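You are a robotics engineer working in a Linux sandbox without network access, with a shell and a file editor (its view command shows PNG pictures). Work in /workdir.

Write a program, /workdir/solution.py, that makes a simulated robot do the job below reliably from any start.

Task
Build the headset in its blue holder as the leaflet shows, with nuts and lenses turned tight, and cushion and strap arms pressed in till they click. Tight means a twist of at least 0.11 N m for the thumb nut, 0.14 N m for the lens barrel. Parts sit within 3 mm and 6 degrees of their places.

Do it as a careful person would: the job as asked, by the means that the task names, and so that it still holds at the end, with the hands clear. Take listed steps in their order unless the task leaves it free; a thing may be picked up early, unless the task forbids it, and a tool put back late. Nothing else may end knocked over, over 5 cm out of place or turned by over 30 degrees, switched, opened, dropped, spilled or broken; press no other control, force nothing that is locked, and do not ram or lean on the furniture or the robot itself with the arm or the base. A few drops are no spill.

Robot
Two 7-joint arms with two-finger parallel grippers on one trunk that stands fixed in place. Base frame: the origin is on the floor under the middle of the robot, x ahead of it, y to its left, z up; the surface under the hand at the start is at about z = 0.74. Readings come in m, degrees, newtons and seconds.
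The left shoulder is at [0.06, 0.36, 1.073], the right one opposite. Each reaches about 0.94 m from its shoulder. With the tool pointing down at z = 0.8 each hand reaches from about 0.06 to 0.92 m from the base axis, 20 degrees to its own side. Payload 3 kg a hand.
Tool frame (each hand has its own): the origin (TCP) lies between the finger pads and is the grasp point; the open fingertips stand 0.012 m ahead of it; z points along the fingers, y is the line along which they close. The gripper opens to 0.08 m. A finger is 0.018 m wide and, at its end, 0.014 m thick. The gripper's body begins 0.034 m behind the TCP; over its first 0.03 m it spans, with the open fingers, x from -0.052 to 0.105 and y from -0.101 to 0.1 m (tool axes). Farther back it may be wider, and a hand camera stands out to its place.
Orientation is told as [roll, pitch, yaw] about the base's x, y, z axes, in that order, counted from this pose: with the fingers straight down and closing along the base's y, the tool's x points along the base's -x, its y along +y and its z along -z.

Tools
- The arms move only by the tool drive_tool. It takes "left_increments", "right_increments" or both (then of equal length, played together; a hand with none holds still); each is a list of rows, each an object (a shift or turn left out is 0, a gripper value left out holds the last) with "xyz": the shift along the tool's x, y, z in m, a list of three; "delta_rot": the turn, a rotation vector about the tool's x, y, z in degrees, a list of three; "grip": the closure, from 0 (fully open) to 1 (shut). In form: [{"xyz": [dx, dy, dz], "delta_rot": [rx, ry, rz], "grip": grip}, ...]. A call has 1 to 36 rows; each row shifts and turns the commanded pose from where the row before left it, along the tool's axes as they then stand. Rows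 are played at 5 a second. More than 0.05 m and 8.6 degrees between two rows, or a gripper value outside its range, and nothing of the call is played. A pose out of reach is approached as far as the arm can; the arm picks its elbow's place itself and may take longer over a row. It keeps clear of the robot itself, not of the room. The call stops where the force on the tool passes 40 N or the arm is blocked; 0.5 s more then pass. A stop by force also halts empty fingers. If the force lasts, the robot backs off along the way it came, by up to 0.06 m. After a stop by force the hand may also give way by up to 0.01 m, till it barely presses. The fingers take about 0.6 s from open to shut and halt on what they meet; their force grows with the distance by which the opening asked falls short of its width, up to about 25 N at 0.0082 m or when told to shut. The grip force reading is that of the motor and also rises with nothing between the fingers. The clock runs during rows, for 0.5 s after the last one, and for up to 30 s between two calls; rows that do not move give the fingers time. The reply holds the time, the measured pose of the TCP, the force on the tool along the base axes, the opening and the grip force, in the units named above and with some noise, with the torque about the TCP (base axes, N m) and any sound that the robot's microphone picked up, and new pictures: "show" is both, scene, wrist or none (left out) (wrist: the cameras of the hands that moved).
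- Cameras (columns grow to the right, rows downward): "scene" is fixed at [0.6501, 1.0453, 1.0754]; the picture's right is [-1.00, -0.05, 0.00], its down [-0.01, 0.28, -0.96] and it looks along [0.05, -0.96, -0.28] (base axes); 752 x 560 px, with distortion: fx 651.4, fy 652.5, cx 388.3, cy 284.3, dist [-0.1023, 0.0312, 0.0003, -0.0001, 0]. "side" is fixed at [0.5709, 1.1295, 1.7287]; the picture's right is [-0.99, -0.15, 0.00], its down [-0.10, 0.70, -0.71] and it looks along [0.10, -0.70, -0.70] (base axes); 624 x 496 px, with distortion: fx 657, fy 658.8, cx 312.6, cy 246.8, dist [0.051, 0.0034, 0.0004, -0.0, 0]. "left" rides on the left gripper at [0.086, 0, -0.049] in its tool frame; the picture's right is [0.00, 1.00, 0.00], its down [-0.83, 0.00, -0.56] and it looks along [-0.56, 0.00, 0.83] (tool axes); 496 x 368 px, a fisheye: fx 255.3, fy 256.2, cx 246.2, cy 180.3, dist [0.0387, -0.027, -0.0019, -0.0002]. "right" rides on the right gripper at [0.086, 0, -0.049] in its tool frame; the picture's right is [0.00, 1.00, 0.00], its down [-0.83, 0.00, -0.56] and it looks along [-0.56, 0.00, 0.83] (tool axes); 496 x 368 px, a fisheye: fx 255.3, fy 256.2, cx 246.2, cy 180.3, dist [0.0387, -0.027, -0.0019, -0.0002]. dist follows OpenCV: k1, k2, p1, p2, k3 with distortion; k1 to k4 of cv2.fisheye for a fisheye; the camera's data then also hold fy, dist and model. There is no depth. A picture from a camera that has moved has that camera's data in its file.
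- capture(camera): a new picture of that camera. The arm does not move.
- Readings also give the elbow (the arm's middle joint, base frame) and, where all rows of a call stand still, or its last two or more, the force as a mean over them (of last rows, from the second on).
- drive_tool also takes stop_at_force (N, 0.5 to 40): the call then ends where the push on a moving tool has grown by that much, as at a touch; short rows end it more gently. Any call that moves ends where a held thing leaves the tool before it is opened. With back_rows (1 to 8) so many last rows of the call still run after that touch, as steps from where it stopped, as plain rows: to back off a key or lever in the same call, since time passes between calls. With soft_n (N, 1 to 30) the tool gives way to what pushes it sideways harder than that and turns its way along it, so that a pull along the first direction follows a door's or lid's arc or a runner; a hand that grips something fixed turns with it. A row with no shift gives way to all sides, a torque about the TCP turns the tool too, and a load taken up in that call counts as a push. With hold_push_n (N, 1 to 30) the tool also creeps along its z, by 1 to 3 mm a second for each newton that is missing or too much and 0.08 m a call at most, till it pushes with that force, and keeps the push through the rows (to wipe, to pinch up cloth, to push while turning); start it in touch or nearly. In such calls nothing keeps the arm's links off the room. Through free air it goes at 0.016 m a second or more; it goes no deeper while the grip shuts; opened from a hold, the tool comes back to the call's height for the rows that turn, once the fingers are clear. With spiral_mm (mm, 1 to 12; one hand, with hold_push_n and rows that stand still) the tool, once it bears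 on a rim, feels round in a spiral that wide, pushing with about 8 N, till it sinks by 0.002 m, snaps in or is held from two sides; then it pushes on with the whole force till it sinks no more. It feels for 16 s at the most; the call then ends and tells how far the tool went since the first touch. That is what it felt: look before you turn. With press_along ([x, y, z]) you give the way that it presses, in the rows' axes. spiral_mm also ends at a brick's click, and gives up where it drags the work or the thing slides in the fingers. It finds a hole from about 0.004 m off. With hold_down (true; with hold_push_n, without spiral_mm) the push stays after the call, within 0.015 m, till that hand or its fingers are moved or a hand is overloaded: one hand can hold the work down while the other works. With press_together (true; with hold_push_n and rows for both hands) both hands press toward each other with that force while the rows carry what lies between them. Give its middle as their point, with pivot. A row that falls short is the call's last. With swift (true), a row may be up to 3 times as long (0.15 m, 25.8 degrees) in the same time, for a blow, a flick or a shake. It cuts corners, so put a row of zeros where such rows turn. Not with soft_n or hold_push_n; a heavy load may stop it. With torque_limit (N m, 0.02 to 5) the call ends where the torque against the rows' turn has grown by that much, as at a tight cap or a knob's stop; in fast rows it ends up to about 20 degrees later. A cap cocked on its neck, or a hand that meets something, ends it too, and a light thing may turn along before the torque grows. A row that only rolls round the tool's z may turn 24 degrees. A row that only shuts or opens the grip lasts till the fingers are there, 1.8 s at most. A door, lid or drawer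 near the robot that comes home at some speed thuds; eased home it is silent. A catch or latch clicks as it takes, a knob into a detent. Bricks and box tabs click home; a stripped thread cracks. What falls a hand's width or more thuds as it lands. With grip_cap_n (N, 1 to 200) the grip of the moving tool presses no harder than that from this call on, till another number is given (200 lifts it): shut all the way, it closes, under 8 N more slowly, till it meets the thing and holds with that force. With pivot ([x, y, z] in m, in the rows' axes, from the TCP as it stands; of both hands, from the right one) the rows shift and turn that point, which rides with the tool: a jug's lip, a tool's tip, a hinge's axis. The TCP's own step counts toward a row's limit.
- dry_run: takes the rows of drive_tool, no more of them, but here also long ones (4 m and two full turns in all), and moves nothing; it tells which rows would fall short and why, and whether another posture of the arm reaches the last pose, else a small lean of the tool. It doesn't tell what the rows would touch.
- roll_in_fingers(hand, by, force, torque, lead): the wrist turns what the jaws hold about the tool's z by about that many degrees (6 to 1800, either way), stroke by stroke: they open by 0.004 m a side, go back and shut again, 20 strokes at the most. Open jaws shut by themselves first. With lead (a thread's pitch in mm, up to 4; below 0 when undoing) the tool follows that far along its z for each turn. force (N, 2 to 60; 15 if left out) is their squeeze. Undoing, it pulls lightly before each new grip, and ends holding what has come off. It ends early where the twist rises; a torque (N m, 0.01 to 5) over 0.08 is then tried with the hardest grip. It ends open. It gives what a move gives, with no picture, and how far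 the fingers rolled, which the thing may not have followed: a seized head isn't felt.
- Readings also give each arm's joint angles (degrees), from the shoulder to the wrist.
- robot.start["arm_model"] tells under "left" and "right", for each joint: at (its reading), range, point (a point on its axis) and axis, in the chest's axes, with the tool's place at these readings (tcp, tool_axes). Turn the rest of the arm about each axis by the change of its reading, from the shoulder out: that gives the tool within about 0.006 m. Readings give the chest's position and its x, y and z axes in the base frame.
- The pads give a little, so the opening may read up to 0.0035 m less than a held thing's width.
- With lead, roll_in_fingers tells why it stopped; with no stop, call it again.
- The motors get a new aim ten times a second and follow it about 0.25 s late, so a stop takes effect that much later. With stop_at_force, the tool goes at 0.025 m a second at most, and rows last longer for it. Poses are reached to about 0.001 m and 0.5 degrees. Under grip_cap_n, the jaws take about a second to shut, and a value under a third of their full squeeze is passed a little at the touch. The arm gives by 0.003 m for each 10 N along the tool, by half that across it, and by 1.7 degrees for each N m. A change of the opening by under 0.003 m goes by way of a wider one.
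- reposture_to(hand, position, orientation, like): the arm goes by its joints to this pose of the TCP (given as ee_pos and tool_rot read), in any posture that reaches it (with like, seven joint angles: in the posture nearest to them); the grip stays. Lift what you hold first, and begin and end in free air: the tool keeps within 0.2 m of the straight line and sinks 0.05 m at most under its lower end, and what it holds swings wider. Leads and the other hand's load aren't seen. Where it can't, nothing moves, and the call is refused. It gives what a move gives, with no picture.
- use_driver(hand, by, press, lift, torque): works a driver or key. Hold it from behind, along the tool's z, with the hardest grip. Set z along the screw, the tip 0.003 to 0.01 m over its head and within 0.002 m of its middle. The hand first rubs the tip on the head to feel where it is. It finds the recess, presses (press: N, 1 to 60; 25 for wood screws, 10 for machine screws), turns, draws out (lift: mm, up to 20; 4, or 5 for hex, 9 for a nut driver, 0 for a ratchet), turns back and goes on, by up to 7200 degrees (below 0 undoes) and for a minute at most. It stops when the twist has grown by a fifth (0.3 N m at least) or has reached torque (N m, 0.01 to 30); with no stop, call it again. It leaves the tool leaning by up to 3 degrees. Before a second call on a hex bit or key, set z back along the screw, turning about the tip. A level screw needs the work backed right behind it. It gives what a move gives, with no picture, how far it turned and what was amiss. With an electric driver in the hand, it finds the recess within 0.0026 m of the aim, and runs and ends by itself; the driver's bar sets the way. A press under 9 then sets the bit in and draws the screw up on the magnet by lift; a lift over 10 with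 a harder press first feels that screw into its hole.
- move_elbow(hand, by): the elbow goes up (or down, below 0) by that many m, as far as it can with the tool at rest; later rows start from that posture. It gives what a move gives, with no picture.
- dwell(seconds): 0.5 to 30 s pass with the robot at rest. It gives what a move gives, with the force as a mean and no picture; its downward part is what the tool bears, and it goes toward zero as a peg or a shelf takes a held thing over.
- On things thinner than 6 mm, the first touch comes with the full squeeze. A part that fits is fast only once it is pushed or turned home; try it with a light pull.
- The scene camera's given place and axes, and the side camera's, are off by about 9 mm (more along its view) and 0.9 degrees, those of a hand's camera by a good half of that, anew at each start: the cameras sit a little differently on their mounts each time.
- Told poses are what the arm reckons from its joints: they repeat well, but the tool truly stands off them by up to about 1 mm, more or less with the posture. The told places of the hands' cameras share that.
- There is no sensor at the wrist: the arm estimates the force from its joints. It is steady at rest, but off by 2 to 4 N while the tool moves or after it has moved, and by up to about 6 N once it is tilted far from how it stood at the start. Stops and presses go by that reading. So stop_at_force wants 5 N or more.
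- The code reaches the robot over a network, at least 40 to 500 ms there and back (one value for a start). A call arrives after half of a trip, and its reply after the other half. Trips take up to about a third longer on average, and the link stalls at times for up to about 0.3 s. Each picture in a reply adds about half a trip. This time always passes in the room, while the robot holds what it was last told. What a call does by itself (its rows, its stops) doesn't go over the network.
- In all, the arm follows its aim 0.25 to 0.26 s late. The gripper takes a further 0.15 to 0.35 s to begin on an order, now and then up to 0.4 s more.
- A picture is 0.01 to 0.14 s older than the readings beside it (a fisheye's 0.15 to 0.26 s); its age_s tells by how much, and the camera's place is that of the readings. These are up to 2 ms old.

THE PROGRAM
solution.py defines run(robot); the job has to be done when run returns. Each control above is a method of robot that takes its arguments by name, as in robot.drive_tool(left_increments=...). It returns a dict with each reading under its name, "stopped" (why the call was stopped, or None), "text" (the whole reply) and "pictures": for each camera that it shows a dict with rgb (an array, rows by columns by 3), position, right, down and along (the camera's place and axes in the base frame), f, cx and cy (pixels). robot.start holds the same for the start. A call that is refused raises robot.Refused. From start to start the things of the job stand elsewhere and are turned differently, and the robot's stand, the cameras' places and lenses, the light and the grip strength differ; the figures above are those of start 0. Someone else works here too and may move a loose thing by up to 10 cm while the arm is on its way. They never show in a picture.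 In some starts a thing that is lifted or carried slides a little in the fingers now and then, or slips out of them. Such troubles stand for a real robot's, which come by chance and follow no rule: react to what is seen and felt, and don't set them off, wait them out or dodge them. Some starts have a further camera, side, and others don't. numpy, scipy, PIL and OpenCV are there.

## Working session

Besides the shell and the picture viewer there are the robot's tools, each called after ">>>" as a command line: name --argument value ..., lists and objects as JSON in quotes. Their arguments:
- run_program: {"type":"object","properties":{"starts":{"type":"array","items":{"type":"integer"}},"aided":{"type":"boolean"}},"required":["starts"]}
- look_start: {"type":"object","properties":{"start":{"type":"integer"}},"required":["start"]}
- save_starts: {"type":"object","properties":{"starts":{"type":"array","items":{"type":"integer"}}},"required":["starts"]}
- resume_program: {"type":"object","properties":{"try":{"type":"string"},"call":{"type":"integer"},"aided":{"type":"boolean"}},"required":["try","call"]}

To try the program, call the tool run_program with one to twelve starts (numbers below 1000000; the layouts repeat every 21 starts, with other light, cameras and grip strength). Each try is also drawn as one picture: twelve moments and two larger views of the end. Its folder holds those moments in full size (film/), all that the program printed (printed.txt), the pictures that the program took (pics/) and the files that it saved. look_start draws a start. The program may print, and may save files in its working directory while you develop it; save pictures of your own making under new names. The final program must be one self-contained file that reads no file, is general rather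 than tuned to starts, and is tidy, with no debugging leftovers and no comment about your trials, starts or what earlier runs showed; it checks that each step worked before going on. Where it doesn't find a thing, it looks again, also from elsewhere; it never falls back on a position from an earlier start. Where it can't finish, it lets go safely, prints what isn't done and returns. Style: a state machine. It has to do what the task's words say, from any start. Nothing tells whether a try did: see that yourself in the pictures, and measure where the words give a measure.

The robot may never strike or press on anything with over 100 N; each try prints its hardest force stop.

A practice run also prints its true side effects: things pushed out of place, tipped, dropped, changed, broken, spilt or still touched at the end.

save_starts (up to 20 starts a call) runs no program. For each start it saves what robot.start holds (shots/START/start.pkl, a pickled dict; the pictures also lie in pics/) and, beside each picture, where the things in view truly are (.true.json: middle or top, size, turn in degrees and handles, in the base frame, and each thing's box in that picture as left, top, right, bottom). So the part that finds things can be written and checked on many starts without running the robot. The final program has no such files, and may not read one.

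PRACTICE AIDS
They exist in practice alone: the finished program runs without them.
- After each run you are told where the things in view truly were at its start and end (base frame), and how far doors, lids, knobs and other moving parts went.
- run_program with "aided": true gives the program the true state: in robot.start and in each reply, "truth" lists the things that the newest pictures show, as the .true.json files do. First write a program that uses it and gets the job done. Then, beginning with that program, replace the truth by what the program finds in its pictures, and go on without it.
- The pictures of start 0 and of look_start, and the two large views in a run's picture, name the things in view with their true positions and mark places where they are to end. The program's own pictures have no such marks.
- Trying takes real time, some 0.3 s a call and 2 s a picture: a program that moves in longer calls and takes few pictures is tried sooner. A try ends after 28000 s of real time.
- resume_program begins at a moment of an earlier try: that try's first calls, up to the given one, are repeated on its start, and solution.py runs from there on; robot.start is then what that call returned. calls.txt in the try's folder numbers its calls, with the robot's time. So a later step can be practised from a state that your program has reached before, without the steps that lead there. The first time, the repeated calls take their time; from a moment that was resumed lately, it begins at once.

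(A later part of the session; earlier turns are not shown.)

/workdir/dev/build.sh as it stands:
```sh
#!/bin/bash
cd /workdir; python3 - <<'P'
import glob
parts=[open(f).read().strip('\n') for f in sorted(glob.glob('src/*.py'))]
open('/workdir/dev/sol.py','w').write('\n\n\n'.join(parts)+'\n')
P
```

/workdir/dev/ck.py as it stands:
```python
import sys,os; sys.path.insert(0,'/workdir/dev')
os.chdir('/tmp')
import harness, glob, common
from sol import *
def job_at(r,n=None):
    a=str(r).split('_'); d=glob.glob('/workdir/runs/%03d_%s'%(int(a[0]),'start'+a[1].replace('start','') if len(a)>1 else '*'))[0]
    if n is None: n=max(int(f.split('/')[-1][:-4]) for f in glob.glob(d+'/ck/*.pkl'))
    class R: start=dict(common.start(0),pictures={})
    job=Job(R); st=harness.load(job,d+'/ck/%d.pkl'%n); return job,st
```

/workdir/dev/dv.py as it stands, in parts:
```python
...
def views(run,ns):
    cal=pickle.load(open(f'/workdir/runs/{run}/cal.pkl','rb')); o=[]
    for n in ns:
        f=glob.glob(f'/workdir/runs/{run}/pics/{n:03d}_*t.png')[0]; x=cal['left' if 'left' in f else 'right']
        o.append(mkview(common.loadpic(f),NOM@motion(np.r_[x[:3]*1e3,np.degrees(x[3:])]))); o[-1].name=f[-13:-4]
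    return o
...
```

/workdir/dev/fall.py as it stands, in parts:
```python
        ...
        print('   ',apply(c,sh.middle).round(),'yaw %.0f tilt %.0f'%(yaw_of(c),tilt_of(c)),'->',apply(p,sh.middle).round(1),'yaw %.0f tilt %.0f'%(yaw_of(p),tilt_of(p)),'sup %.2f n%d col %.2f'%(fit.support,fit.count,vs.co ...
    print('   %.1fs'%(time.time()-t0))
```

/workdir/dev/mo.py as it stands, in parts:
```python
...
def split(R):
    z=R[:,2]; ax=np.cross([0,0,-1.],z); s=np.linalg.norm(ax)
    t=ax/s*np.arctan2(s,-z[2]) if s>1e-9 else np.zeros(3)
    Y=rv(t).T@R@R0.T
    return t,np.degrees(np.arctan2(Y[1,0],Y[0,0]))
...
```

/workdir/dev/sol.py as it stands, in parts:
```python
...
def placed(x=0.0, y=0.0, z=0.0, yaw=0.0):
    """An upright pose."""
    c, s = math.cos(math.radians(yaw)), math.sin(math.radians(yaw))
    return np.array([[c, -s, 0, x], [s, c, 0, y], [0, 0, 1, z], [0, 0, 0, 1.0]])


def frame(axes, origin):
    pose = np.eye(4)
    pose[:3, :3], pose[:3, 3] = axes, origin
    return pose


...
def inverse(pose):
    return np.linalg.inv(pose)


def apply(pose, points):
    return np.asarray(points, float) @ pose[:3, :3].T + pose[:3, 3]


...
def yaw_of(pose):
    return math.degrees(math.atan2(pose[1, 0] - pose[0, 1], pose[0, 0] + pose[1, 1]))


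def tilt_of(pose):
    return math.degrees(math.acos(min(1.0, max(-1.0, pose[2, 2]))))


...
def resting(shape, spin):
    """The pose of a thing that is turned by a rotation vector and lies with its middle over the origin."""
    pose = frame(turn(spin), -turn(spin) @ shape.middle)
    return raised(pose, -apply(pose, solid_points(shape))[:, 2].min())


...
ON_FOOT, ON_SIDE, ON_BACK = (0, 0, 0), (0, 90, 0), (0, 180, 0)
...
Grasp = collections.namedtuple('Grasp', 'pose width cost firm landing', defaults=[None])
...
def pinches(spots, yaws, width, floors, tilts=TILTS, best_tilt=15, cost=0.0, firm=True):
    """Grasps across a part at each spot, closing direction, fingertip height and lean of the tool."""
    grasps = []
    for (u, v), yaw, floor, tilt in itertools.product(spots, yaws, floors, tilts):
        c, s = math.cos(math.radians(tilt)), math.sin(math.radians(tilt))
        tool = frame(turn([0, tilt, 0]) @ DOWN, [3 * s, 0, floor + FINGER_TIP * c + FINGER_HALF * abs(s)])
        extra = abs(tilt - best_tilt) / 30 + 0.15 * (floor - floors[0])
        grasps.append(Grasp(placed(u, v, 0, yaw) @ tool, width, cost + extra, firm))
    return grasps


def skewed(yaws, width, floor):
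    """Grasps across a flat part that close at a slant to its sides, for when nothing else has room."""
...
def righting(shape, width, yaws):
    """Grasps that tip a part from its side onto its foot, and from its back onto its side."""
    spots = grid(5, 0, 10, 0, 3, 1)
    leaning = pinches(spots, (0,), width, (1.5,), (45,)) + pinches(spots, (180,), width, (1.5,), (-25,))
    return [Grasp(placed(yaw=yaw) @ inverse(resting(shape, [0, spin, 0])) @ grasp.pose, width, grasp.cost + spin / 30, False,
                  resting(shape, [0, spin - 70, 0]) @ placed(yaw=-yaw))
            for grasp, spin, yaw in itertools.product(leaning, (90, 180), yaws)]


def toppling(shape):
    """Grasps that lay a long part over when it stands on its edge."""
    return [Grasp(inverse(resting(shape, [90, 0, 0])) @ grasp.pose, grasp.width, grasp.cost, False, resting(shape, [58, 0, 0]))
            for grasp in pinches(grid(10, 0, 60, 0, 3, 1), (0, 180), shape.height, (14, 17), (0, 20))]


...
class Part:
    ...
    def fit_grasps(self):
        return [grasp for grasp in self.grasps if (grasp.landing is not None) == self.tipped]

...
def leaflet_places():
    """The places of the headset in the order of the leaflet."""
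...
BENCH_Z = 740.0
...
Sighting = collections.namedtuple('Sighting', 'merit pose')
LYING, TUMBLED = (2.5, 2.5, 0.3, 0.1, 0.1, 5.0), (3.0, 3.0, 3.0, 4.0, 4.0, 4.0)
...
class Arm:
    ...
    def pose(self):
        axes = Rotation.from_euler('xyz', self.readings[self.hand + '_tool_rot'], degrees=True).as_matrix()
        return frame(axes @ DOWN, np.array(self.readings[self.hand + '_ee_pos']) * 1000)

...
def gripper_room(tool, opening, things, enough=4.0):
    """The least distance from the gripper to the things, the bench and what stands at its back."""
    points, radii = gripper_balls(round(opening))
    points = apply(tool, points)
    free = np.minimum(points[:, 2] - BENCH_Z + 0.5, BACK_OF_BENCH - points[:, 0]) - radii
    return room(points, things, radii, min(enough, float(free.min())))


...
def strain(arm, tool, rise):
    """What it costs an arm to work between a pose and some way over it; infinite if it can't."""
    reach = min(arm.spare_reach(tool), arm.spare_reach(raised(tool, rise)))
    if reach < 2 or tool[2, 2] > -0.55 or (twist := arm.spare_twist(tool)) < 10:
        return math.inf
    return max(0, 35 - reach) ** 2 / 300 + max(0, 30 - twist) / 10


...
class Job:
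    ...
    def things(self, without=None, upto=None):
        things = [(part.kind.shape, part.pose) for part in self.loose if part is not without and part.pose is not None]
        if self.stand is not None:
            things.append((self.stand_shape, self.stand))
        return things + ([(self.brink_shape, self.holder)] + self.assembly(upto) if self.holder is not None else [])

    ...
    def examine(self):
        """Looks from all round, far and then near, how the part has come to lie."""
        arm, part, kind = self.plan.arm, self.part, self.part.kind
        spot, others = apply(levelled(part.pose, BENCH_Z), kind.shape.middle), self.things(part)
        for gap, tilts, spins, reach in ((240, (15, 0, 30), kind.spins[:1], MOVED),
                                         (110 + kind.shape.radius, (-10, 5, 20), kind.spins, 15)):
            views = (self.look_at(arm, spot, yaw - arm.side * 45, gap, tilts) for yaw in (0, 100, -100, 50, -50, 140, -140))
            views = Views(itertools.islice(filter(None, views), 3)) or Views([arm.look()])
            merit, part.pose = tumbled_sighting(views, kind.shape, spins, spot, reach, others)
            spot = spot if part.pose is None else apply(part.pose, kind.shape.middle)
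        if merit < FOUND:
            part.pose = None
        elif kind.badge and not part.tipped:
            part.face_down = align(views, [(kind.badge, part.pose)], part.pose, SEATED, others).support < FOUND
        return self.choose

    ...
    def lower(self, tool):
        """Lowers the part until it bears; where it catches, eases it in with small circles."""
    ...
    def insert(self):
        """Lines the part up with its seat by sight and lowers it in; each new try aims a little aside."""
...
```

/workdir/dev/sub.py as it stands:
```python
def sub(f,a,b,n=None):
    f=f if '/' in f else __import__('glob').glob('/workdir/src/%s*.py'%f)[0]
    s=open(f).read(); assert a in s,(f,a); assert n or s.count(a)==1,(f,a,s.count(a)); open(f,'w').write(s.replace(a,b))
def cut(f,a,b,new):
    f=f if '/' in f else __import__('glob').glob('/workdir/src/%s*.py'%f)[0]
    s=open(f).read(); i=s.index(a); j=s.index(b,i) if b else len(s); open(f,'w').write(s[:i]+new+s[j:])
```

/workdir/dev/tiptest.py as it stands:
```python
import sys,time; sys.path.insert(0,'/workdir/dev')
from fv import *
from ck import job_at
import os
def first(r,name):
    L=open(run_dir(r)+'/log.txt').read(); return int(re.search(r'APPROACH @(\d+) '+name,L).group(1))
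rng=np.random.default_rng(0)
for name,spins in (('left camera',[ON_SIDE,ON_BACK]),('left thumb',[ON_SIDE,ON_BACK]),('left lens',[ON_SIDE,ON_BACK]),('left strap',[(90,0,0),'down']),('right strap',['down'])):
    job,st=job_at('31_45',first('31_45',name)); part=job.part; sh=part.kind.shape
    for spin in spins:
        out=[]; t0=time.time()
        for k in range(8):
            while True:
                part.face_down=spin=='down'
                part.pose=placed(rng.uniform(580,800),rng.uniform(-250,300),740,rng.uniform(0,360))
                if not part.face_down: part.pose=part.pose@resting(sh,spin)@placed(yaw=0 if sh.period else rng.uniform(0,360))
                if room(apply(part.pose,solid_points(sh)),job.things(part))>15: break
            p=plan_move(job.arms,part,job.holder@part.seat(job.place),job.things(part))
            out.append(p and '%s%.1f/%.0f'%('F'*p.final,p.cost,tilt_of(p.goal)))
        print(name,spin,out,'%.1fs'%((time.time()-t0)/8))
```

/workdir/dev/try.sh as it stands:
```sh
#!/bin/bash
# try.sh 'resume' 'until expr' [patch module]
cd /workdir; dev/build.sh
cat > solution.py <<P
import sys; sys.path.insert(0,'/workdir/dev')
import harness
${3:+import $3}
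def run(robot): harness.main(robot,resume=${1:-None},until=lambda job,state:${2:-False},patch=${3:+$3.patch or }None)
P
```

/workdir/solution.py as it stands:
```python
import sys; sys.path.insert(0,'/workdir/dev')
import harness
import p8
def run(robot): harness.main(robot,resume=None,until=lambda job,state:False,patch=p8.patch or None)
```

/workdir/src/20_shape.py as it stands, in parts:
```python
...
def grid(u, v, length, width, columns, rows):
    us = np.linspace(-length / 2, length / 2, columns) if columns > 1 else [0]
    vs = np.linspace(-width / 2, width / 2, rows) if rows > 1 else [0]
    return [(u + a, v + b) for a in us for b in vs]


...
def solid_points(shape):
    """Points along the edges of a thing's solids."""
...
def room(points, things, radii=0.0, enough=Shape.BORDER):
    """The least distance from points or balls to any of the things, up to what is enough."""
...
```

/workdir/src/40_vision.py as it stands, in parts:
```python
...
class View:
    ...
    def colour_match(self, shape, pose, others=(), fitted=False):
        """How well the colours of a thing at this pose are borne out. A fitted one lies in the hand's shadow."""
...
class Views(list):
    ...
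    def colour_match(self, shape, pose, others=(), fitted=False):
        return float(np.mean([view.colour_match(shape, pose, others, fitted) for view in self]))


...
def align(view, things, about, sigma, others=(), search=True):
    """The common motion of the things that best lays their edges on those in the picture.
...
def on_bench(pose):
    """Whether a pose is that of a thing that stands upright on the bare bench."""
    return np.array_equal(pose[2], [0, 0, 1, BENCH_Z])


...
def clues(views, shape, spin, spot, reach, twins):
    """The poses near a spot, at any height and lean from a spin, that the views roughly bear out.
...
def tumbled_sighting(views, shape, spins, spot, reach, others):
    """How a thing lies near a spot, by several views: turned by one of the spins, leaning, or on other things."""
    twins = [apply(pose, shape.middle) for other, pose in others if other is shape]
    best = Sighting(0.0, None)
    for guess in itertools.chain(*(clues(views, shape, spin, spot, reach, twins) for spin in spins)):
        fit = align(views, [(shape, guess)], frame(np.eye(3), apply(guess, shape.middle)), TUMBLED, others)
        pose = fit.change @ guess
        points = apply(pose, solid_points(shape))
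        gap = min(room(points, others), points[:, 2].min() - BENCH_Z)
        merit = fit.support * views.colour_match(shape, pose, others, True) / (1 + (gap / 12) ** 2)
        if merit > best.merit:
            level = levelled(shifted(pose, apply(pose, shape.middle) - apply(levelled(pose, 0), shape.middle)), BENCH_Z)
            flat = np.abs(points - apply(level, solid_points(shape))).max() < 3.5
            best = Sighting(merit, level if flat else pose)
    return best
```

```bash
cd /workdir; cat > /tmp/t.py <<'E'
import sys; sys.path.insert(0,'/workdir/dev')
from sol import *
np.set_printoptions(suppress=True,precision=1,linewidth=200)
P={p.kind.name:p.kind for p in leaflet_places()}
for n,spin in (('camera module',ON_SIDE),('camera module',ON_BACK),('thumb nut',ON_SIDE),('lens barrel',ON_SIDE),('strap arm',(90,0,0))):
    k=P[n]; sh=k.shape; pose=placed(700,0,740)@resting(sh,spin); print(n,spin)
    for g in k.grasps:
        t=pose@g.pose
        if g.landing is not None and t[2,2]<-.55 and abs(t[2,1])<.01:
            e=placed(700,0,740)@g.landing@g.pose
            print('  tool',t[:3,3]-[700,0,740],t[:3,2],'room',round(gripper_room(t,g.width+9,[]),1),'| landing tilt %.0f'%tilt_of(g.landing),e[:3,3]-[700,0,740],e[:3,2],round(gripper_room(e,g.width+5,[]),1))
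E
python3 /tmp/t.py | awk '/^[a-z]/{n=0}{n++; if(n<=8)print}'
```

```text
camera module (0, 90, 0)
  tool [ 2.1  0.  16.3] [-0.7  0.  -0.7] room 2.0 | landing tilt 20 [-7.4  0.  14.9] [ 0.4  0.  -0.9] 0.7
  tool [-8.6  0.   9.8] [ 0.7  0.  -0.7] room -41.3 | landing tilt 110 [-7.4  0.  14.8] [ 0.4  0.  -0.9] 0.6
  tool [ 7.1  0.  16.3] [-0.7  0.  -0.7] room 2.0 | landing tilt 20 [-5.7  0.  19.6] [ 0.4  0.  -0.9] 4.0
  tool [-8.6  0.  14.8] [ 0.7  0.  -0.7] room -36.3 | landing tilt 110 [-5.6  0.  19.5] [ 0.4  0.  -0.9] 4.0
  tool [12.1  0.  16.3] [-0.7  0.  -0.7] room 2.0 | landing tilt 20 [-4.   0.  24.3] [ 0.4  0.  -0.9] 4.0
  tool [-8.6  0.  19.8] [ 0.7  0.  -0.7] room -31.3 | landing tilt 110 [-3.9  0.  24.2] [ 0.4  0.  -0.9] 4.0
  tool [ 1.3 -0.  16.2] [-0.4  0.  -0.9] room 2.0 | landing tilt 20 [-7.5 -0.  14. ] [ 0.7  0.  -0.7] -0.3
camera module (0, 180, 0)
  tool [ 0.  -2.1 16.3] [ 0.   0.7 -0.7] room 2.0 | landing tilt 110 [-7.4 -0.  14.8] [ 0.4  0.  -0.9] 0.6
  tool [ 0.   2.1 16.3] [ 0.  -0.7 -0.7] room 2.0 | landing tilt 110 [-7.4 -0.  14.8] [ 0.4 -0.  -0.9] 0.6
  tool [ 2.1  0.  16.3] [-0.7  0.  -0.7] room 2.0 | landing tilt 110 [-7.4  0.  14.8] [ 0.4  0.  -0.9] 0.6
  tool [-2.1 -0.  16.3] [ 0.7  0.  -0.7] room 2.0 | landing tilt 110 [-7.4  0.  14.8] [ 0.4  0.  -0.9] 0.6
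  tool [ 0.  -7.1 16.3] [ 0.   0.7 -0.7] room 2.0 | landing tilt 110 [-5.6 -0.  19.5] [ 0.4  0.  -0.9] 4.0
  tool [ 0.   7.1 16.3] [ 0.  -0.7 -0.7] room 2.0 | landing tilt 110 [-5.6  0.  19.5] [ 0.4 -0.  -0.9] 4.0
  tool [ 7.1  0.  16.3] [-0.7  0.  -0.7] room 2.0 | landing tilt 110 [-5.6  0.  19.5] [ 0.4  0.  -0.9] 4.0
thumb nut (0, 90, 0)
  tool [ 2.1  0.  16.3] [-0.7  0.  -0.7] room 2.0 | landing tilt 20 [-7.2  0.  15.1] [ 0.4  0.  -0.9] 0.9
  tool [-7.7  0.  10. ] [ 0.7  0.  -0.7] room -41.1 | landing tilt 110 [-6.6  0.  15. ] [ 0.4  0.  -0.9] 0.8
  tool [ 7.1  0.  16.3] [-0.7  0.  -0.7] room 2.0 | landing tilt 20 [-5.5  0.  19.7] [ 0.4  0.  -0.9] 4.0
  tool [-7.7  0.  15. ] [ 0.7  0.  -0.7] room -36.1 | landing tilt 110 [-4.8  0.  19.7] [ 0.4  0.  -0.9] 4.0
  tool [12.1  0.  16.3] [-0.7  0.  -0.7] room 2.0 | landing tilt 20 [-3.8  0.  24.4] [ 0.4  0.  -0.9] 4.0
  tool [-7.7  0.  20. ] [ 0.7  0.  -0.7] room -31.1 | landing tilt 110 [-3.1  0.  24.4] [ 0.4  0.  -0.9] 4.0
  tool [ 1.3 -0.  16.2] [-0.4  0.  -0.9] room 2.0 | landing tilt 20 [-7.3 -0.  14.2] [ 0.7  0.  -0.7] -0.2
lens barrel (0, 90, 0)
  tool [ 2.1  0.  16.3] [-0.7  0.  -0.7] room 2.0 | landing tilt 20 [ 8.4  0.  15.9] [ 0.4  0.  -0.9] 1.7
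  tool [-5.6  0.  26.6] [ 0.7  0.  -0.7] room -24.5 | landing tilt 110 [-4.5  0.  30.2] [ 0.4  0.  -0.9] 4.0
  tool [ 7.1  0.  16.3] [-0.7  0.  -0.7] room 2.0 | landing tilt 20 [10.1  0.  20.6] [ 0.4  0.  -0.9] 4.0
  tool [-5.6  0.  31.6] [ 0.7  0.  -0.7] room -19.5 | landing tilt 110 [-2.8  0.  34.9] [ 0.4  0.  -0.9] 4.0
  tool [12.1  0.  16.3] [-0.7  0.  -0.7] room 2.0 | landing tilt 20 [11.8  0.  25.3] [ 0.4  0.  -0.9] 4.0
  tool [-5.6  0.  36.6] [ 0.7  0.  -0.7] room -14.5 | landing tilt 110 [-1.1  0.  39.6] [ 0.4  0.  -0.9] 4.0
  tool [ 1.3 -0.  16.2] [-0.4  0.  -0.9] room 2.0 | landing tilt 20 [ 8.3 -0.  15. ] [ 0.7  0.  -0.7] 0.7
strap arm (90, 0, 0)
  tool [-20.   0.  26.] [ 0.  0. -1.] room 4.0 | landing tilt 58 [-20.    7.4  24.9] [ 0.  -0.5 -0.8] -4.8
  tool [-19.    0.   28.4] [-0.3  0.  -0.9] room 4.0 | landing tilt 58 [-19.    8.6  26.9] [-0.3 -0.5 -0.8] -11.2
  tool [-20.   0.  29.] [ 0.  0. -1.] room 4.0 | landing tilt 58 [-20.    9.   27.5] [ 0.  -0.5 -0.8] -2.3
  tool [-19.    0.   31.4] [-0.3  0.  -0.9] room 4.0 | landing tilt 58 [-19.   10.2  29.5] [-0.3 -0.5 -0.8] -8.7
  tool [-20.   0.  26.] [ 0.  0. -1.] room 4.0 | landing tilt 58 [-20.    7.4  24.9] [ 0.  -0.5 -0.8] -4.8
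  tool [-21.    0.   28.4] [ 0.3 -0.  -0.9] room 4.0 | landing tilt 58 [-21.    8.6  26.9] [ 0.3 -0.5 -0.8] -11.2
  tool [-20.   0.  29.] [ 0.  0. -1.] room 4.0 | landing tilt 58 [-20.    9.   27.5] [ 0.  -0.5 -0.8] -2.3
```

```bash
cd /workdir; cat > /tmp/e5.py <<'E'
import sys; sys.path.insert(0,'/workdir/dev')
from sub import *
cut('35','''    spots = grid(5, 0, 10''',"def toppling",'''    grasps = []
    for spin, (side, tilt) in itertools.product((90, 180), ((0, 45), (180, -25))):
        lies, landing = resting(shape, [0, spin, 0]), resting(shape, [0, spin - 70, 0])
        floor = max(1.5, apply(lies, shape.middle)[2] - 8)
        for grasp, yaw in itertools.product(pinches([(2.5, 0)], (side,), width, (floor,), (tilt,)), yaws):
            grasps.append(Grasp(placed(yaw=yaw) @ inverse(lies) @ grasp.pose, width, spin / 30, False, landing @ placed(yaw=-yaw)))
    return grasps


''')
sub('35',"resting(shape, [58, 0, 0]))","resting(shape, [61, 0, 0]))")
sub('35',"shape.height, (14, 17), (0, 20))","shape.height, (16,), (0,))")
E
python3 /tmp/e5.py; dev/build.sh; python3 /tmp/t.py | awk '/^[a-z]/{n=0}{n++; if(n<=5)print}'; cat > /tmp/t2.py <<'E'
exec(open('/workdir/dev/tiptest.py').read().split('rng=')[0])
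job,st=job_at('31_45',first('31_45','left camera')); part=job.part; sh=part.kind.shape
part.pose=placed(600,-200,740,30)@resting(sh,ON_SIDE); th=job.things(part)
print(len(part.grasps),len(part.fit_grasps()),part.tipped,part in job.loose)
for g in part.fit_grasps():
    t=part.pose@g.pose
    if t[2,2]<-.55: print([strain(a,t,70) for a in job.arms],gripper_room(t,30,th),gripper_room(t,30,[(sh,part.pose)]))
E
python3 /tmp/t2.py
```

```text
camera module (0, 90, 0)
  tool [ 4.6  0.  16.3] [-0.7  0.  -0.7] room 2.0 | landing tilt 20 [-6.5  0.  17.2] [ 0.4  0.  -0.9] 3.0
  tool [ 3.8 -0.  16.2] [-0.4  0.  -0.9] room 2.0 | landing tilt 20 [-6.7 -0.  16.4] [ 0.7  0.  -0.7] 2.0
  tool [-8.6  0.  12.3] [ 0.7  0.  -0.7] room -38.8 | landing tilt 110 [-6.5  0.  17.2] [ 0.4  0.  -0.9] 3.0
camera module (0, 180, 0)
  tool [ 0.  -4.6 16.3] [ 0.   0.7 -0.7] room 2.0 | landing tilt 110 [-6.5  0.  17.2] [ 0.4  0.  -0.9] 3.0
  tool [ 0.   4.6 16.3] [ 0.  -0.7 -0.7] room 2.0 | landing tilt 110 [-6.5  0.  17.2] [ 0.4 -0.  -0.9] 3.0
  tool [ 4.6  0.  16.3] [-0.7  0.  -0.7] room 2.0 | landing tilt 110 [-6.5  0.  17.2] [ 0.4  0.  -0.9] 3.0
  tool [-4.6 -0.  16.3] [ 0.7  0.  -0.7] room 2.0 | landing tilt 110 [-6.5  0.  17.2] [ 0.4  0.  -0.9] 3.0
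thumb nut (0, 90, 0)
  tool [ 4.6  0.  16.3] [-0.7  0.  -0.7] room 2.0 | landing tilt 20 [-6.4  0.  17.4] [ 0.4  0.  -0.9] 3.2
  tool [ 3.8 -0.  16.2] [-0.4  0.  -0.9] room 2.0 | landing tilt 20 [-6.5 -0.  16.5] [ 0.7  0.  -0.7] 2.2
  tool [-7.7  0.  12.5] [ 0.7  0.  -0.7] room -38.6 | landing tilt 110 [-5.7  0.  17.4] [ 0.4  0.  -0.9] 3.2
lens barrel (0, 90, 0)
  tool [ 4.6  0.  31.3] [-0.7  0.  -0.7] room 4.0 | landing tilt 20 [-4.9  0.  23.4] [ 0.4  0.  -0.9] 4.0
  tool [ 3.8 -0.  31.2] [-0.4  0.  -0.9] room 4.0 | landing tilt 20 [-5.  -0.  22.5] [ 0.7  0.  -0.7] 4.0
  tool [-6.8  0.  29.1] [ 0.7  0.  -0.7] room -22.0 | landing tilt 110 [-4.9  0.  32.9] [ 0.4  0.  -0.9] 4.0
strap arm (90, 0, 0)
  tool [-20.   0.  28.] [ 0.  0. -1.] room 4.0 | landing tilt 61 [-20.    7.7  27.1] [ 0.  -0.5 -0.9] 2.9
  tool [-20.   0.  28.] [ 0.  0. -1.] room 4.0 | landing tilt 61 [-20.    7.7  27.1] [ 0.  -0.5 -0.9] 2.9
  tool [10.  0. 28.] [ 0.  0. -1.] room 4.0 | landing tilt 61 [10.   7.7 27.1] [ 0.  -0.5 -0.9] 2.9
  tool [10.  0. 28.] [ 0.  0. -1.] room 4.0 | landing tilt 61 [10.   7.7 27.1] [ 0.  -0.5 -0.9] 2.9
81 6 True True
```

```bash
cd /workdir; sed -i "s/part=job.part; sh=part.kind.shape/part=[p for p in job.loose if p.kind is job.place.kind][0]; sh=part.kind.shape/" dev/tiptest.py; python3 dev/tiptest.py
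```

```text
left camera (0, 90, 0) ['3.8/20', None, None, '2.3/20', '2.9/20', '2.9/20', '4.6/20', None] 0.1s
left camera (0, 180, 0) ['3.8/110', '3.8/110', None, '3.9/110', '3.8/110', '4.4/110', '4.7/110', '3.8/110'] 0.2s
left thumb (0, 90, 0) [None, None, None, None, None, None, None, None] 0.0s
left thumb (0, 180, 0) ['3.8/110', '3.8/110', '3.8/110', '3.8/110', '3.8/110', '3.8/110', '3.8/110', '3.8/110'] 0.2s
left lens (0, 90, 0) ['2.6/20', '1.5/20', '1.5/20', '4.6/20', '1.5/20', '1.5/20', '1.5/20', '2.1/20'] 0.1s
left lens (0, 180, 0) ['3.3/110', '3.3/110', '3.3/110', '3.3/110', '3.3/110', '3.3/110', '3.3/110', '3.3/110'] 0.1s
left strap (90, 0, 0) [None, '0.4/61', '0.3/61', '0.3/61', '0.3/61', '0.3/61', '0.3/61', '0.3/61'] 0.2s
left strap down ['0.8/0', 'F2.4/90', '0.8/0', '0.8/0', 'F1.1/90', '0.9/0', 'F1.5/90', '0.8/0'] 0.4s
right strap down ['F1.8/90', '3.1/0', 'F1.8/90', None, 'F1.8/90', 'F2.7/90', '2.0/0', '2.6/0'] 0.4s
```

```bash
cd /workdir; cat > /tmp/e6.py <<'E'
import sys; sys.path.insert(0,'/workdir/dev')
from sub import *
cut('40','''    best = Sighting(0.0, None)
    for guess in itertools.chain''',None,'''
    def weighed(guess, sigma, favour):
        fit = align(views, [(shape, guess)], frame(np.eye(3), apply(guess, shape.middle)), sigma, others)
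        pose = fit.change @ guess
        points = apply(pose, solid_points(shape))
        gap = min(room(points, others), points[:, 2].min() - BENCH_Z)
        merit = fit.support * views.colour_match(shape, pose, others, True)
        return Sighting(favour * merit / (1 + (gap / (12 if gap > 0 else 6)) ** 2), pose)

    seen = []
    for spin in spins:
        rest = resting(shape, spin)

        def laid(pose):
            return placed(*apply(pose, shape.middle)[:2], BENCH_Z, yaw_of(pose @ inverse(rest))) @ rest

        free = [weighed(guess, TUMBLED, 1.0) for guess in clues(views, shape, spin, spot, reach, twins)]
        flat = [weighed(laid(pose), LYING, 1.1) for _, pose in free]
        seen += free + [Sighting(merit, laid(pose)) for merit, pose in flat]
    return max(seen, key=lambda sight: sight.merit)
''')
sub('40',"return np.array_equal(pose[2], [0, 0, 1, BENCH_Z])","return np.allclose(pose[2], [0, 0, 1, BENCH_Z])")
sub('70',"            spot = spot if part.pose is None else apply(part.pose, kind.shape.middle)\n","            spot = apply(part.pose, kind.shape.middle)\n")
sub('35',"width, (floor,), (tilt,)), yaws):","width, (floor, floor + 3), (tilt,)), yaws):")
sub('35',"""            grasps.append(Grasp(placed(yaw=yaw) @ inverse(lies) @ grasp.pose, width, spin / 30, False, landing @ placed(yaw=-yaw)))
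""","""            pose = placed(yaw=yaw) @ inverse(lies) @ grasp.pose
            grasps.append(Grasp(pose, width, 2 * grasp.cost + spin / 30, False, landing @ placed(yaw=-yaw)))
""")
sub('35',"(floor, floor + 3), (tilt,)), yaws)","(floor, floor + 3), (tilt,), tilt), yaws)")
sub('/workdir/dev/tiptest.py',"@placed(yaw=0 if sh.period else rng.uniform(0,360))","")
E
python3 /tmp/e6.py; dev/build.sh; python3 dev/tiptest.py; python3 - <<'E'
s=open('/workdir/dev/fall.py').read()
i=s.index("    oth=job"); j=s.index("    print('   %.1fs'")
s=s[:i]+"""    oth=job.things(job.part); m,p=tumbled_sighting(vs,sh,job.part.kind.spins,job.part.pose[:3,3],130,oth)
    print('   %.2f'%m,apply(p,sh.middle).round(1),'yaw %.0f tilt %.0f'%(yaw_of(p),tilt_of(p)),on_bench(p),end='')
"""+s[j:]
open('/workdir/dev/fall.py','w').write(s)
E
python3 dev/fall.py | cut -c1-100
```

```text
left camera (0, 90, 0) ['3.5/20', '4.9/20', None, '1.9/20', '1.9/20', '1.9/20', '2.2/20', '3.6/20'] 0.0s
left camera (0, 180, 0) ['3.5/110', '3.5/110', None, '3.5/110', '3.5/110', '3.5/110', '3.7/110', '3.5/110'] 0.1s
left thumb (0, 90, 0) ['1.9/20', '1.9/20', '4.1/20', '1.9/20', None, '1.9/20', None, '1.9/20'] 0.1s
left thumb (0, 180, 0) ['3.8/110', '3.8/110', None, '3.5/110', '3.8/110', '3.8/110', '3.5/110', '3.5/110'] 0.3s
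left lens (0, 90, 0) ['1.5/20', '1.5/20', '1.5/20', '1.5/20', '1.5/20', '1.5/20', '1.5/20', '4.4/20'] 0.1s
left lens (0, 180, 0) ['3.3/110', '3.3/110', '3.3/110', '3.3/110', '3.3/110', '3.3/110', '3.3/110', '3.3/110'] 0.1s
left strap (90, 0, 0) ['0.3/61', '0.3/61', '0.3/61', '0.3/61', '0.3/61', '0.4/61', '0.3/61', '0.3/61'] 0.1s
left strap down ['0.8/0', '0.8/0', 'F0.6/90', 'F0.8/90', 'F0.6/90', '0.8/0', 'F0.6/90', '0.8/0'] 0.3s
right strap down ['F1.8/90', 'F2.2/90', 'F1.8/90', 'F1.8/90', None, 'F1.8/90', '2.0/0', 'F2.4/90'] 0.2s
35_44 348 TRUE face cushion [0.682, 0.035, 0.79] yaw -83.0 tilt 48 [0.737, 0.844] last [758.94  50.6
   0.11 [765.1  50.6 767.7] yaw 90 tilt 4 False   10.9s
35_57 353 TRUE lens barrel [0.768, 0.083, 0.799] yaw -135.0 tilt 0 [0.788, 0.81] last [767.72  82.82
   0.34 [768.2  83.  797.2] yaw 18 tilt 1 False   26.8s
35_59 156 TRUE screen carrier [0.842, 0.044, 0.758] yaw -95.0 tilt 158 [0.738, 0.777] last [767.25  
   0.19 [834.3  45.9 748.8] yaw -90 tilt 0 True   9.5s
35_60 240 TRUE visor housing [0.647, 0.119, 0.761] yaw -91.0 tilt 5 [0.74, 0.782] last [670.71  98.6
   0.53 [647.7 117.5 760.8] yaw -91 tilt 5 False   10.3s
35_60 427 TRUE thumb nut [0.598, 0.045, 0.748] yaw 141.0 tilt 180 [0.74, 0.757] last [680.66  86.81 
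   0.23 [598.7  44.5 748.6] yaw -154 tilt 0 True   21.8s
35_61 96 TRUE camera module [0.711, -0.058, 0.756] yaw -172.0 tilt 0 [0.748, 0.764] last [727.13 -96
   0.63 [709.4 -56.9 747.8] yaw -83 tilt 0 True   22.6s
35_62 79 TRUE main board [0.686, 0.092, 0.755] yaw -114.0 tilt 7 [0.74, 0.77] last [682.27  71.96 77
   0.66 [685.3  92.5 753.7] yaw -114 tilt 5 False   8.1s
35_57 368 TRUE lens barrel [0.661, -0.058, 0.751] yaw 106.0 tilt 0 [0.74, 0.761] last [678.7  -34.65
   0.39 [660.8 -58.5 750.8] yaw -79 tilt 0 True   22.1s
35_60 229 TRUE visor housing [0.838, -0.16, 0.757] yaw -88.0 tilt 0 [0.74, 0.774] last [789.73 -82.4
   0.32 [ 838.9 -160.6  757. ] yaw -88 tilt 0 True   8.6s
35_60 416 TRUE thumb nut [0.613, 0.014, 0.748] yaw -130.0 tilt 0 [0.74, 0.757] last [662.26  67.34 7
   0.50 [612.4  13.3 748.6] yaw 84 tilt 0 True   21.3s
35_61 59 TRUE camera module [0.819, 0.283, 0.748] yaw 27.0 tilt 0 [0.74, 0.756] last [793.87 199.56 
   0.29 [819.8 283.9 747.8] yaw 116 tilt 0 True   21.5s
```

```bash
cd /workdir; cat > /tmp/e7.py <<'E'
import sys; sys.path.insert(0,'/workdir/dev')
from sub import *
cut('40',"        gap = min(room(points, others), points","    seen = []\n    for spin",'''        free, over = room(np.maximum(points, [-np.inf, -np.inf, BENCH_Z + 3]), others), points[:, 2].min() - BENCH_Z
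        odd = max(-free / 3.5, -over / 6, min(free, over) / 10)
        return Sighting(favour * fit.support * views.colour_match(shape, pose, others, True) / (1 + odd ** 2), pose)

''')
E
python3 /tmp/e7.py; echo '{"*":[0,1,3],"from":0}' > dev/drops.json; dev/try.sh None False p8; cat dev/drops.py
```

```text
import sys,glob,re
for pat in sys.argv[1:]:
  a=pat.split('_')
  for f in sorted(glob.glob('/workdir/runs/%03d_start%s/log.txt'%(int(a[0]),a[1] if len(a)>1 else '*'))):
    L=open(f).read().split('\n'); print(f.split('/')[3])
    for i,l in enumerate(L):
        if l.startswith('DROP'):
            t=next((x for x in L[i:i+30] if 'TRUE' in x),''); n=next((x for x in L[i:i+30] if x.startswith('RELOCATE')),'')
            st=[]
            for x in L[i+1:]:
                if x.startswith('DROP') or x.startswith('INSPECT'): break
                m=re.match('([A-Z_]+) @',x)
                if m and m[1] not in('CHOOSE','RECOVER'): st.append(m[1][:3].lower())
            print('  ',re.sub(' +',' ',l[5:]),n[9:],'->',' '.join(t.split()[1:]).split('[',1)[-1] if t else '',' '.join(st[:14]))
```

>>> run_program --starts '[44,57,59]' --aided true

```text
start 44: the program ran to its end; ended at 1408 s after 497 calls; force stops 1, the hardest at 40 N; side effects: none; picture: runs/036_start44/film.png
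truly, at the start (base frame, m): main board middle [0.717, 0.26, 0.746], turned -92.0 degrees; flat battery middle [0.636, 0.457, 0.745], turned -57.0 degrees; cooling fan middle [0.566, 0.174, 0.745], turned 139.0 degrees; screen carrier middle [0.878, 0.144, 0.749], turned -92.0 degrees; visor housing middle [0.916, -0.302, 0.757], turned -148.0 degrees; camera module middle [0.574, 0.237, 0.748], turned 151.0 degrees; eye screen middle [0.629, 0.345, 0.745], turned -153.0 degrees; camera module middle [0.615, 0.243, 0.748], turned 157.0 degrees; eye screen middle [0.915, 0.343, 0.745], turned 8.0 degrees; thumb nut middle [0.571, -0.094, 0.748], turned 97.0 degrees; lens barrel middle [0.556, -0.17, 0.751], turned -23.0 degrees; strap arm middle [0.558, 0.037, 0.745], turned 94.0 degrees; thumb nut middle [0.568, -0.295, 0.748], turned -117.0 degrees; lens barrel middle [0.662, -0.058, 0.751], turned -45.0 degrees; strap arm middle [0.66, 0.104, 0.745], turned -93.0 degrees; face cushion middle [0.668, -0.216, 0.767], turned -99.0 degrees
truly, at the end (base frame, m): main board middle [0.767, 0.048, 0.762], turned -90.0 degrees; flat battery middle [0.767, 0.087, 0.763], turned -90.0 degrees; cooling fan middle [0.767, 0.009, 0.763], turned 90.0 degrees; screen carrier middle [0.654, 0.244, 0.749], turned -150.0 degrees; visor housing middle [0.916, -0.302, 0.757], turned -148.0 degrees; camera module middle [0.727, 0.002, 0.76], turned 90.0 degrees; eye screen middle [0.629, 0.345, 0.745], turned -153.0 degrees; camera module middle [0.727, 0.095, 0.76], turned 0.0 degrees; eye screen middle [0.915, 0.343, 0.745], turned 8.0 degrees; thumb nut middle [0.571, -0.094, 0.748], turned 97.0 degrees; lens barrel middle [0.556, -0.17, 0.751], turned -23.0 degrees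; strap arm middle [0.558, 0.037, 0.745], turned 94.0 degrees; thumb nut middle [0.568, -0.295, 0.748], turned -117.0 degrees; lens barrel middle [0.662, -0.058, 0.751], turned -45.0 degrees; strap arm middle [0.62, 0.042, 0.745], turned 67.0 degrees; face cushion middle [0.668, -0.216, 0.767], turned -99.0 degrees
Giving up: too many tries to find the screen carrier.
Not fitted: screen carrier, left eye screen, right eye screen, visor housing, left thumb nut, right thumb nut, left lens barrel, right lens barrel, face cushion, left strap arm, right strap arm.
done ['battery'] calls 497 real 1130

start 57: the program ran to its end; ended at 1833 s after 1182 calls; force stops 0; side effects: none; picture: runs/036_start57/film.png
truly, at the start (base frame, m): main board middle [0.768, 0.327, 0.746], turned -81.0 degrees; flat battery middle [0.626, 0.501, 0.745], turned -169.0 degrees; cooling fan middle [0.895, 0.106, 0.745], turned 162.0 degrees; screen carrier middle [0.877, 0.29, 0.749], turned 81.0 degrees; visor housing middle [0.849, -0.241, 0.757], turned -91.0 degrees; camera module middle [0.624, 0.248, 0.748], turned -21.0 degrees; eye screen middle [0.608, 0.163, 0.745], turned 166.0 degrees; camera module middle [0.543, 0.2, 0.748], turned 97.0 degrees; eye screen middle [0.688, 0.418, 0.745], turned -91.0 degrees; thumb nut middle [0.537, -0.409, 0.748], turned -71.0 degrees; lens barrel middle [0.603, -0.137, 0.751], turned -102.0 degrees; strap arm middle [0.589, -0.016, 0.745], turned 76.0 degrees; thumb nut middle [0.578, -0.281, 0.748], turned -177.0 degrees; lens barrel middle [0.661, -0.058, 0.751], turned 106.0 degrees; strap arm middle [0.673, 0.049, 0.745], turned -99.0 degrees; face cushion middle [0.71, -0.29, 0.767], turned -104.0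 degrees
truly, at the end (base frame, m): main board middle [0.768, 0.327, 0.746], turned -81.0 degrees; flat battery middle [0.626, 0.501, 0.745], turned -169.0 degrees; cooling fan middle [0.895, 0.106, 0.745], turned 162.0 degrees; screen carrier middle [0.877, 0.29, 0.749], turned 81.0 degrees; visor housing middle [0.849, -0.241, 0.757], turned -91.0 degrees; camera module middle [0.726, 0.097, 0.76], turned -180.0 degrees; eye screen middle [0.608, 0.163, 0.745], turned 166.0 degrees; camera module middle [0.565, 0.092, 0.748], turned -179.0 degrees; eye screen middle [0.688, 0.418, 0.745], turned -91.0 degrees; thumb nut middle [0.537, -0.409, 0.748], turned -71.0 degrees; lens barrel middle [0.603, -0.137, 0.751], turned -102.0 degrees; strap arm middle [0.589, -0.016, 0.745], turned 76.0 degrees; thumb nut middle [0.578, -0.281, 0.748], turned -177.0 degrees; lens barrel middle [0.661, -0.058, 0.751], turned 106.0 degrees; strap arm middle [0.628, 0.309, 0.745], turned -150.0 degrees; face cushion middle [0.71, -0.29, 0.767], turned -104.0 degrees
Giving up: too many tries to find the right camera module.
Not fitted: right camera module, main board, fan, battery, screen carrier, left eye screen, right eye screen, visor housing, left thumb nut, right thumb nut, left lens barrel, right lens barrel, face cushion, left strap arm, right strap arm.
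done ['left camera module'] calls 1182 real 1295

start 59: the program ran to its end; ended at 583 s after 202 calls; force stops 0; side effects: none; picture: runs/036_start59/film.png
truly, at the start (base frame, m): main board middle [0.767, 0.261, 0.746], turned -74.0 degrees; flat battery middle [0.65, 0.471, 0.745], turned 149.0 degrees; cooling fan middle [0.623, 0.234, 0.745], turned 166.0 degrees; screen carrier middle [0.871, 0.288, 0.749], turned -93.0 degrees; visor housing middle [0.831, -0.207, 0.757], turned -85.0 degrees; camera module middle [0.539, 0.311, 0.748], turned -95.0 degrees; eye screen middle [0.67, 0.315, 0.745], turned -2.0 degrees; camera module middle [0.782, 0.407, 0.748], turned -11.0 degrees; eye screen middle [0.668, 0.394, 0.745], turned 70.0 degrees; thumb nut middle [0.675, -0.399, 0.748], turned 139.0 degrees; lens barrel middle [0.642, -0.077, 0.751], turned 85.0 degrees; strap arm middle [0.568, 0.075, 0.745], turned 105.0 degrees; thumb nut middle [0.528, -0.152, 0.748], turned 49.0 degrees; lens barrel middle [0.734, -0.39, 0.751], turned 91.0 degrees; strap arm middle [0.653, 0.05, 0.745], turned -80.0 degrees; face cushion middle [0.655, -0.195, 0.767], turned -169.0 degrees
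truly, at the end (base frame, m): main board middle [0.767, 0.261, 0.746], turned -74.0 degrees; flat battery middle [0.65, 0.471, 0.745], turned 149.0 degrees; cooling fan middle [0.672, 0.2, 0.745], turned 166.0 degrees; screen carrier middle [0.871, 0.288, 0.749], turned -93.0 degrees; visor housing middle [0.831, -0.207, 0.757], turned -85.0 degrees; camera module middle [0.726, 0.001, 0.764], turned -39.0 degrees; eye screen middle [0.67, 0.315, 0.745], turned -2.0 degrees; camera module middle [0.726, 0.095, 0.76], turned 91.0 degrees; eye screen middle [0.668, 0.394, 0.745], turned 70.0 degrees; thumb nut middle [0.675, -0.399, 0.748], turned 139.0 degrees; lens barrel middle [0.642, -0.077, 0.751], turned 85.0 degrees; strap arm middle [0.568, 0.075, 0.745], turned 105.0 degrees; thumb nut middle [0.528, -0.152, 0.748], turned 49.0 degrees; lens barrel middle [0.734, -0.39, 0.751], turned 91.0 degrees; strap arm middle [0.61, 0.17, 0.745], turned 149.0 degrees; face cushion middle [0.655, -0.195, 0.767], turned -169.0 degrees
Giving up: too many tries to find the right camera module.
Not fitted: right camera module, main board, fan, battery, screen carrier, left eye screen, right eye screen, visor housing, left thumb nut, right thumb nut, left lens barrel, right lens barrel, face cushion, left strap arm, right strap arm.
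done ['left camera module'] calls 202 real 369
```

```bash
cd /workdir; cat > dev/drops.py <<'E'
import sys,glob,re
for pat in sys.argv[1:]:
  a=pat.split('_')
  for f in sorted(glob.glob('/workdir/runs/%03d_start%s/log.txt'%(int(a[0]),a[1] if len(a)>1 else '*'))):
    L=open(f).read().split('\n'); print(f.split('/')[3])
    for i,l in enumerate(L):
        if l.startswith('DROP') or l.startswith('RECOVER') and not any(x.startswith('DROP') for x in L[i-6:i]):
            t=next((x for x in L[i:i+30] if 'TRUE' in x),''); n=next((x for x in L[i:i+30] if x.startswith('EXAMINE')),'')
            st=[]; tu=[]
            for x in L[i+1:]:
                if x.startswith('DROP') or x.startswith('INSPECT'): break
                m=re.match('([A-Z_]+) @',x)
                if m and m[1] not in('CHOOSE','RECOVER'): st.append(m[1][:3].lower())
                if 'TUMBLED' in x: tu.append(x.split('merit ')[1])
                if 'badge' in x: tu[-1]+=' b'+x.split()[1]
            print('  ',re.sub(' +',' ',re.sub('row.*at ','',l[5:])),n[8:],'->',' '.join(t.split()[1:]).split('[',1)[-1] if t else '','\n       ',' | '.join(tu[1:4:2]),'::',' '.join(st[:14]))
E
python3 dev/drops.py 36
```

```text
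036_start44
   camera module [-92. -90. 29.] @58 -> 0.662, 0.1, 0.748] yaw 154.0 tilt 180 [0.74, 0.756] 
        0.32 [662.4 99.9 747.8] yaw 0 tilt 180 | 0.32 [620.6 156.7 747.7] yaw 148 tilt 90 :: exa app pic set exa app pic set exa app rel exa app pic
   camera module [-33. -77. 34.] @165 -> 0.672, 0.055, 0.748] yaw -93.0 tilt 90 [0.74, 0.756] 
        0.22 [672.2 54.7 747.8] yaw 0 tilt 180 | 0.26 [672.4 55.0 747.8] yaw 0 tilt 180 :: exa sea app rel exa sea app pic car ins
   main board [-0. 6. 74.] @233 -> 0.658, 0.05, 0.755] yaw -90.0 tilt 7 [0.74, 0.77] 
        0.39 [658.1 50.3 754.1] yaw -91 tilt 7 :: exa app pic set app pic car ins
   fan [-103. -162. 28.] @285 -> 0.597, 0.153, 0.745] yaw 121.0 tilt 0 [0.74, 0.75] 
        0.69 [597.2 152.8 744.5] yaw 121 tilt 0 flat :: exa app pic car ins
   battery [-348. -102. 26.] @322 -> 0.652, 0.409, 0.745] yaw -61.0 tilt 0 [0.74, 0.75] 
        0.50 [652.3 408.9 744.7] yaw 119 tilt 0 flat :: exa app pic car ins
   screen carrier [-138. -34. 74.] @371 -> 0.741, 0.207, 0.751] yaw -9.0 tilt 178 [0.739, 0.763] 
        0.16 [738.9 209.8 748.8] yaw 170 tilt 0 flat | 0.17 [741.2 209.0 748.8] yaw 170 tilt 0 flat :: exa sea sea app rel exa sea app pic set app rel exa sea
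036_start57
   camera module [-47. -34. 34.] @57 -> 0.639, 0.145, 0.748] yaw 21.0 tilt 90 [0.74, 0.756] 
        0.28 [639.9 144.3 747.7] yaw -158 tilt 90 :: exa app pic car ins
   camera module [ -59. -100. 27.] @99 -> 0.644, 0.075, 0.748] yaw -160.0 tilt 90 [0.74, 0.756] 
        0.39 [644.5 75.1 747.7] yaw -160 tilt 90 | 0.30 [570.1 91.1 747.7] yaw -179 tilt 90 :: exa app pic set exa app pic set exa app pic set exa app
036_start59
   camera module [-100. -87. 30.] @59 -> 0.679, 0.135, 0.748] yaw -5.0 tilt 90 [0.74, 0.756] 
        0.23 [679.1 134.6 747.7] yaw -114 tilt 90 :: exa app pic car ins
   camera module [ 47. -33. 34.] @104 -> 0.726, 0.001, 0.764] yaw -39.0 tilt 51 [0.752, 0.777] 
        0.27 [726.3 1.6 763.6] yaw -4 tilt 81 :: exa sea sea sea sea giv fin
```

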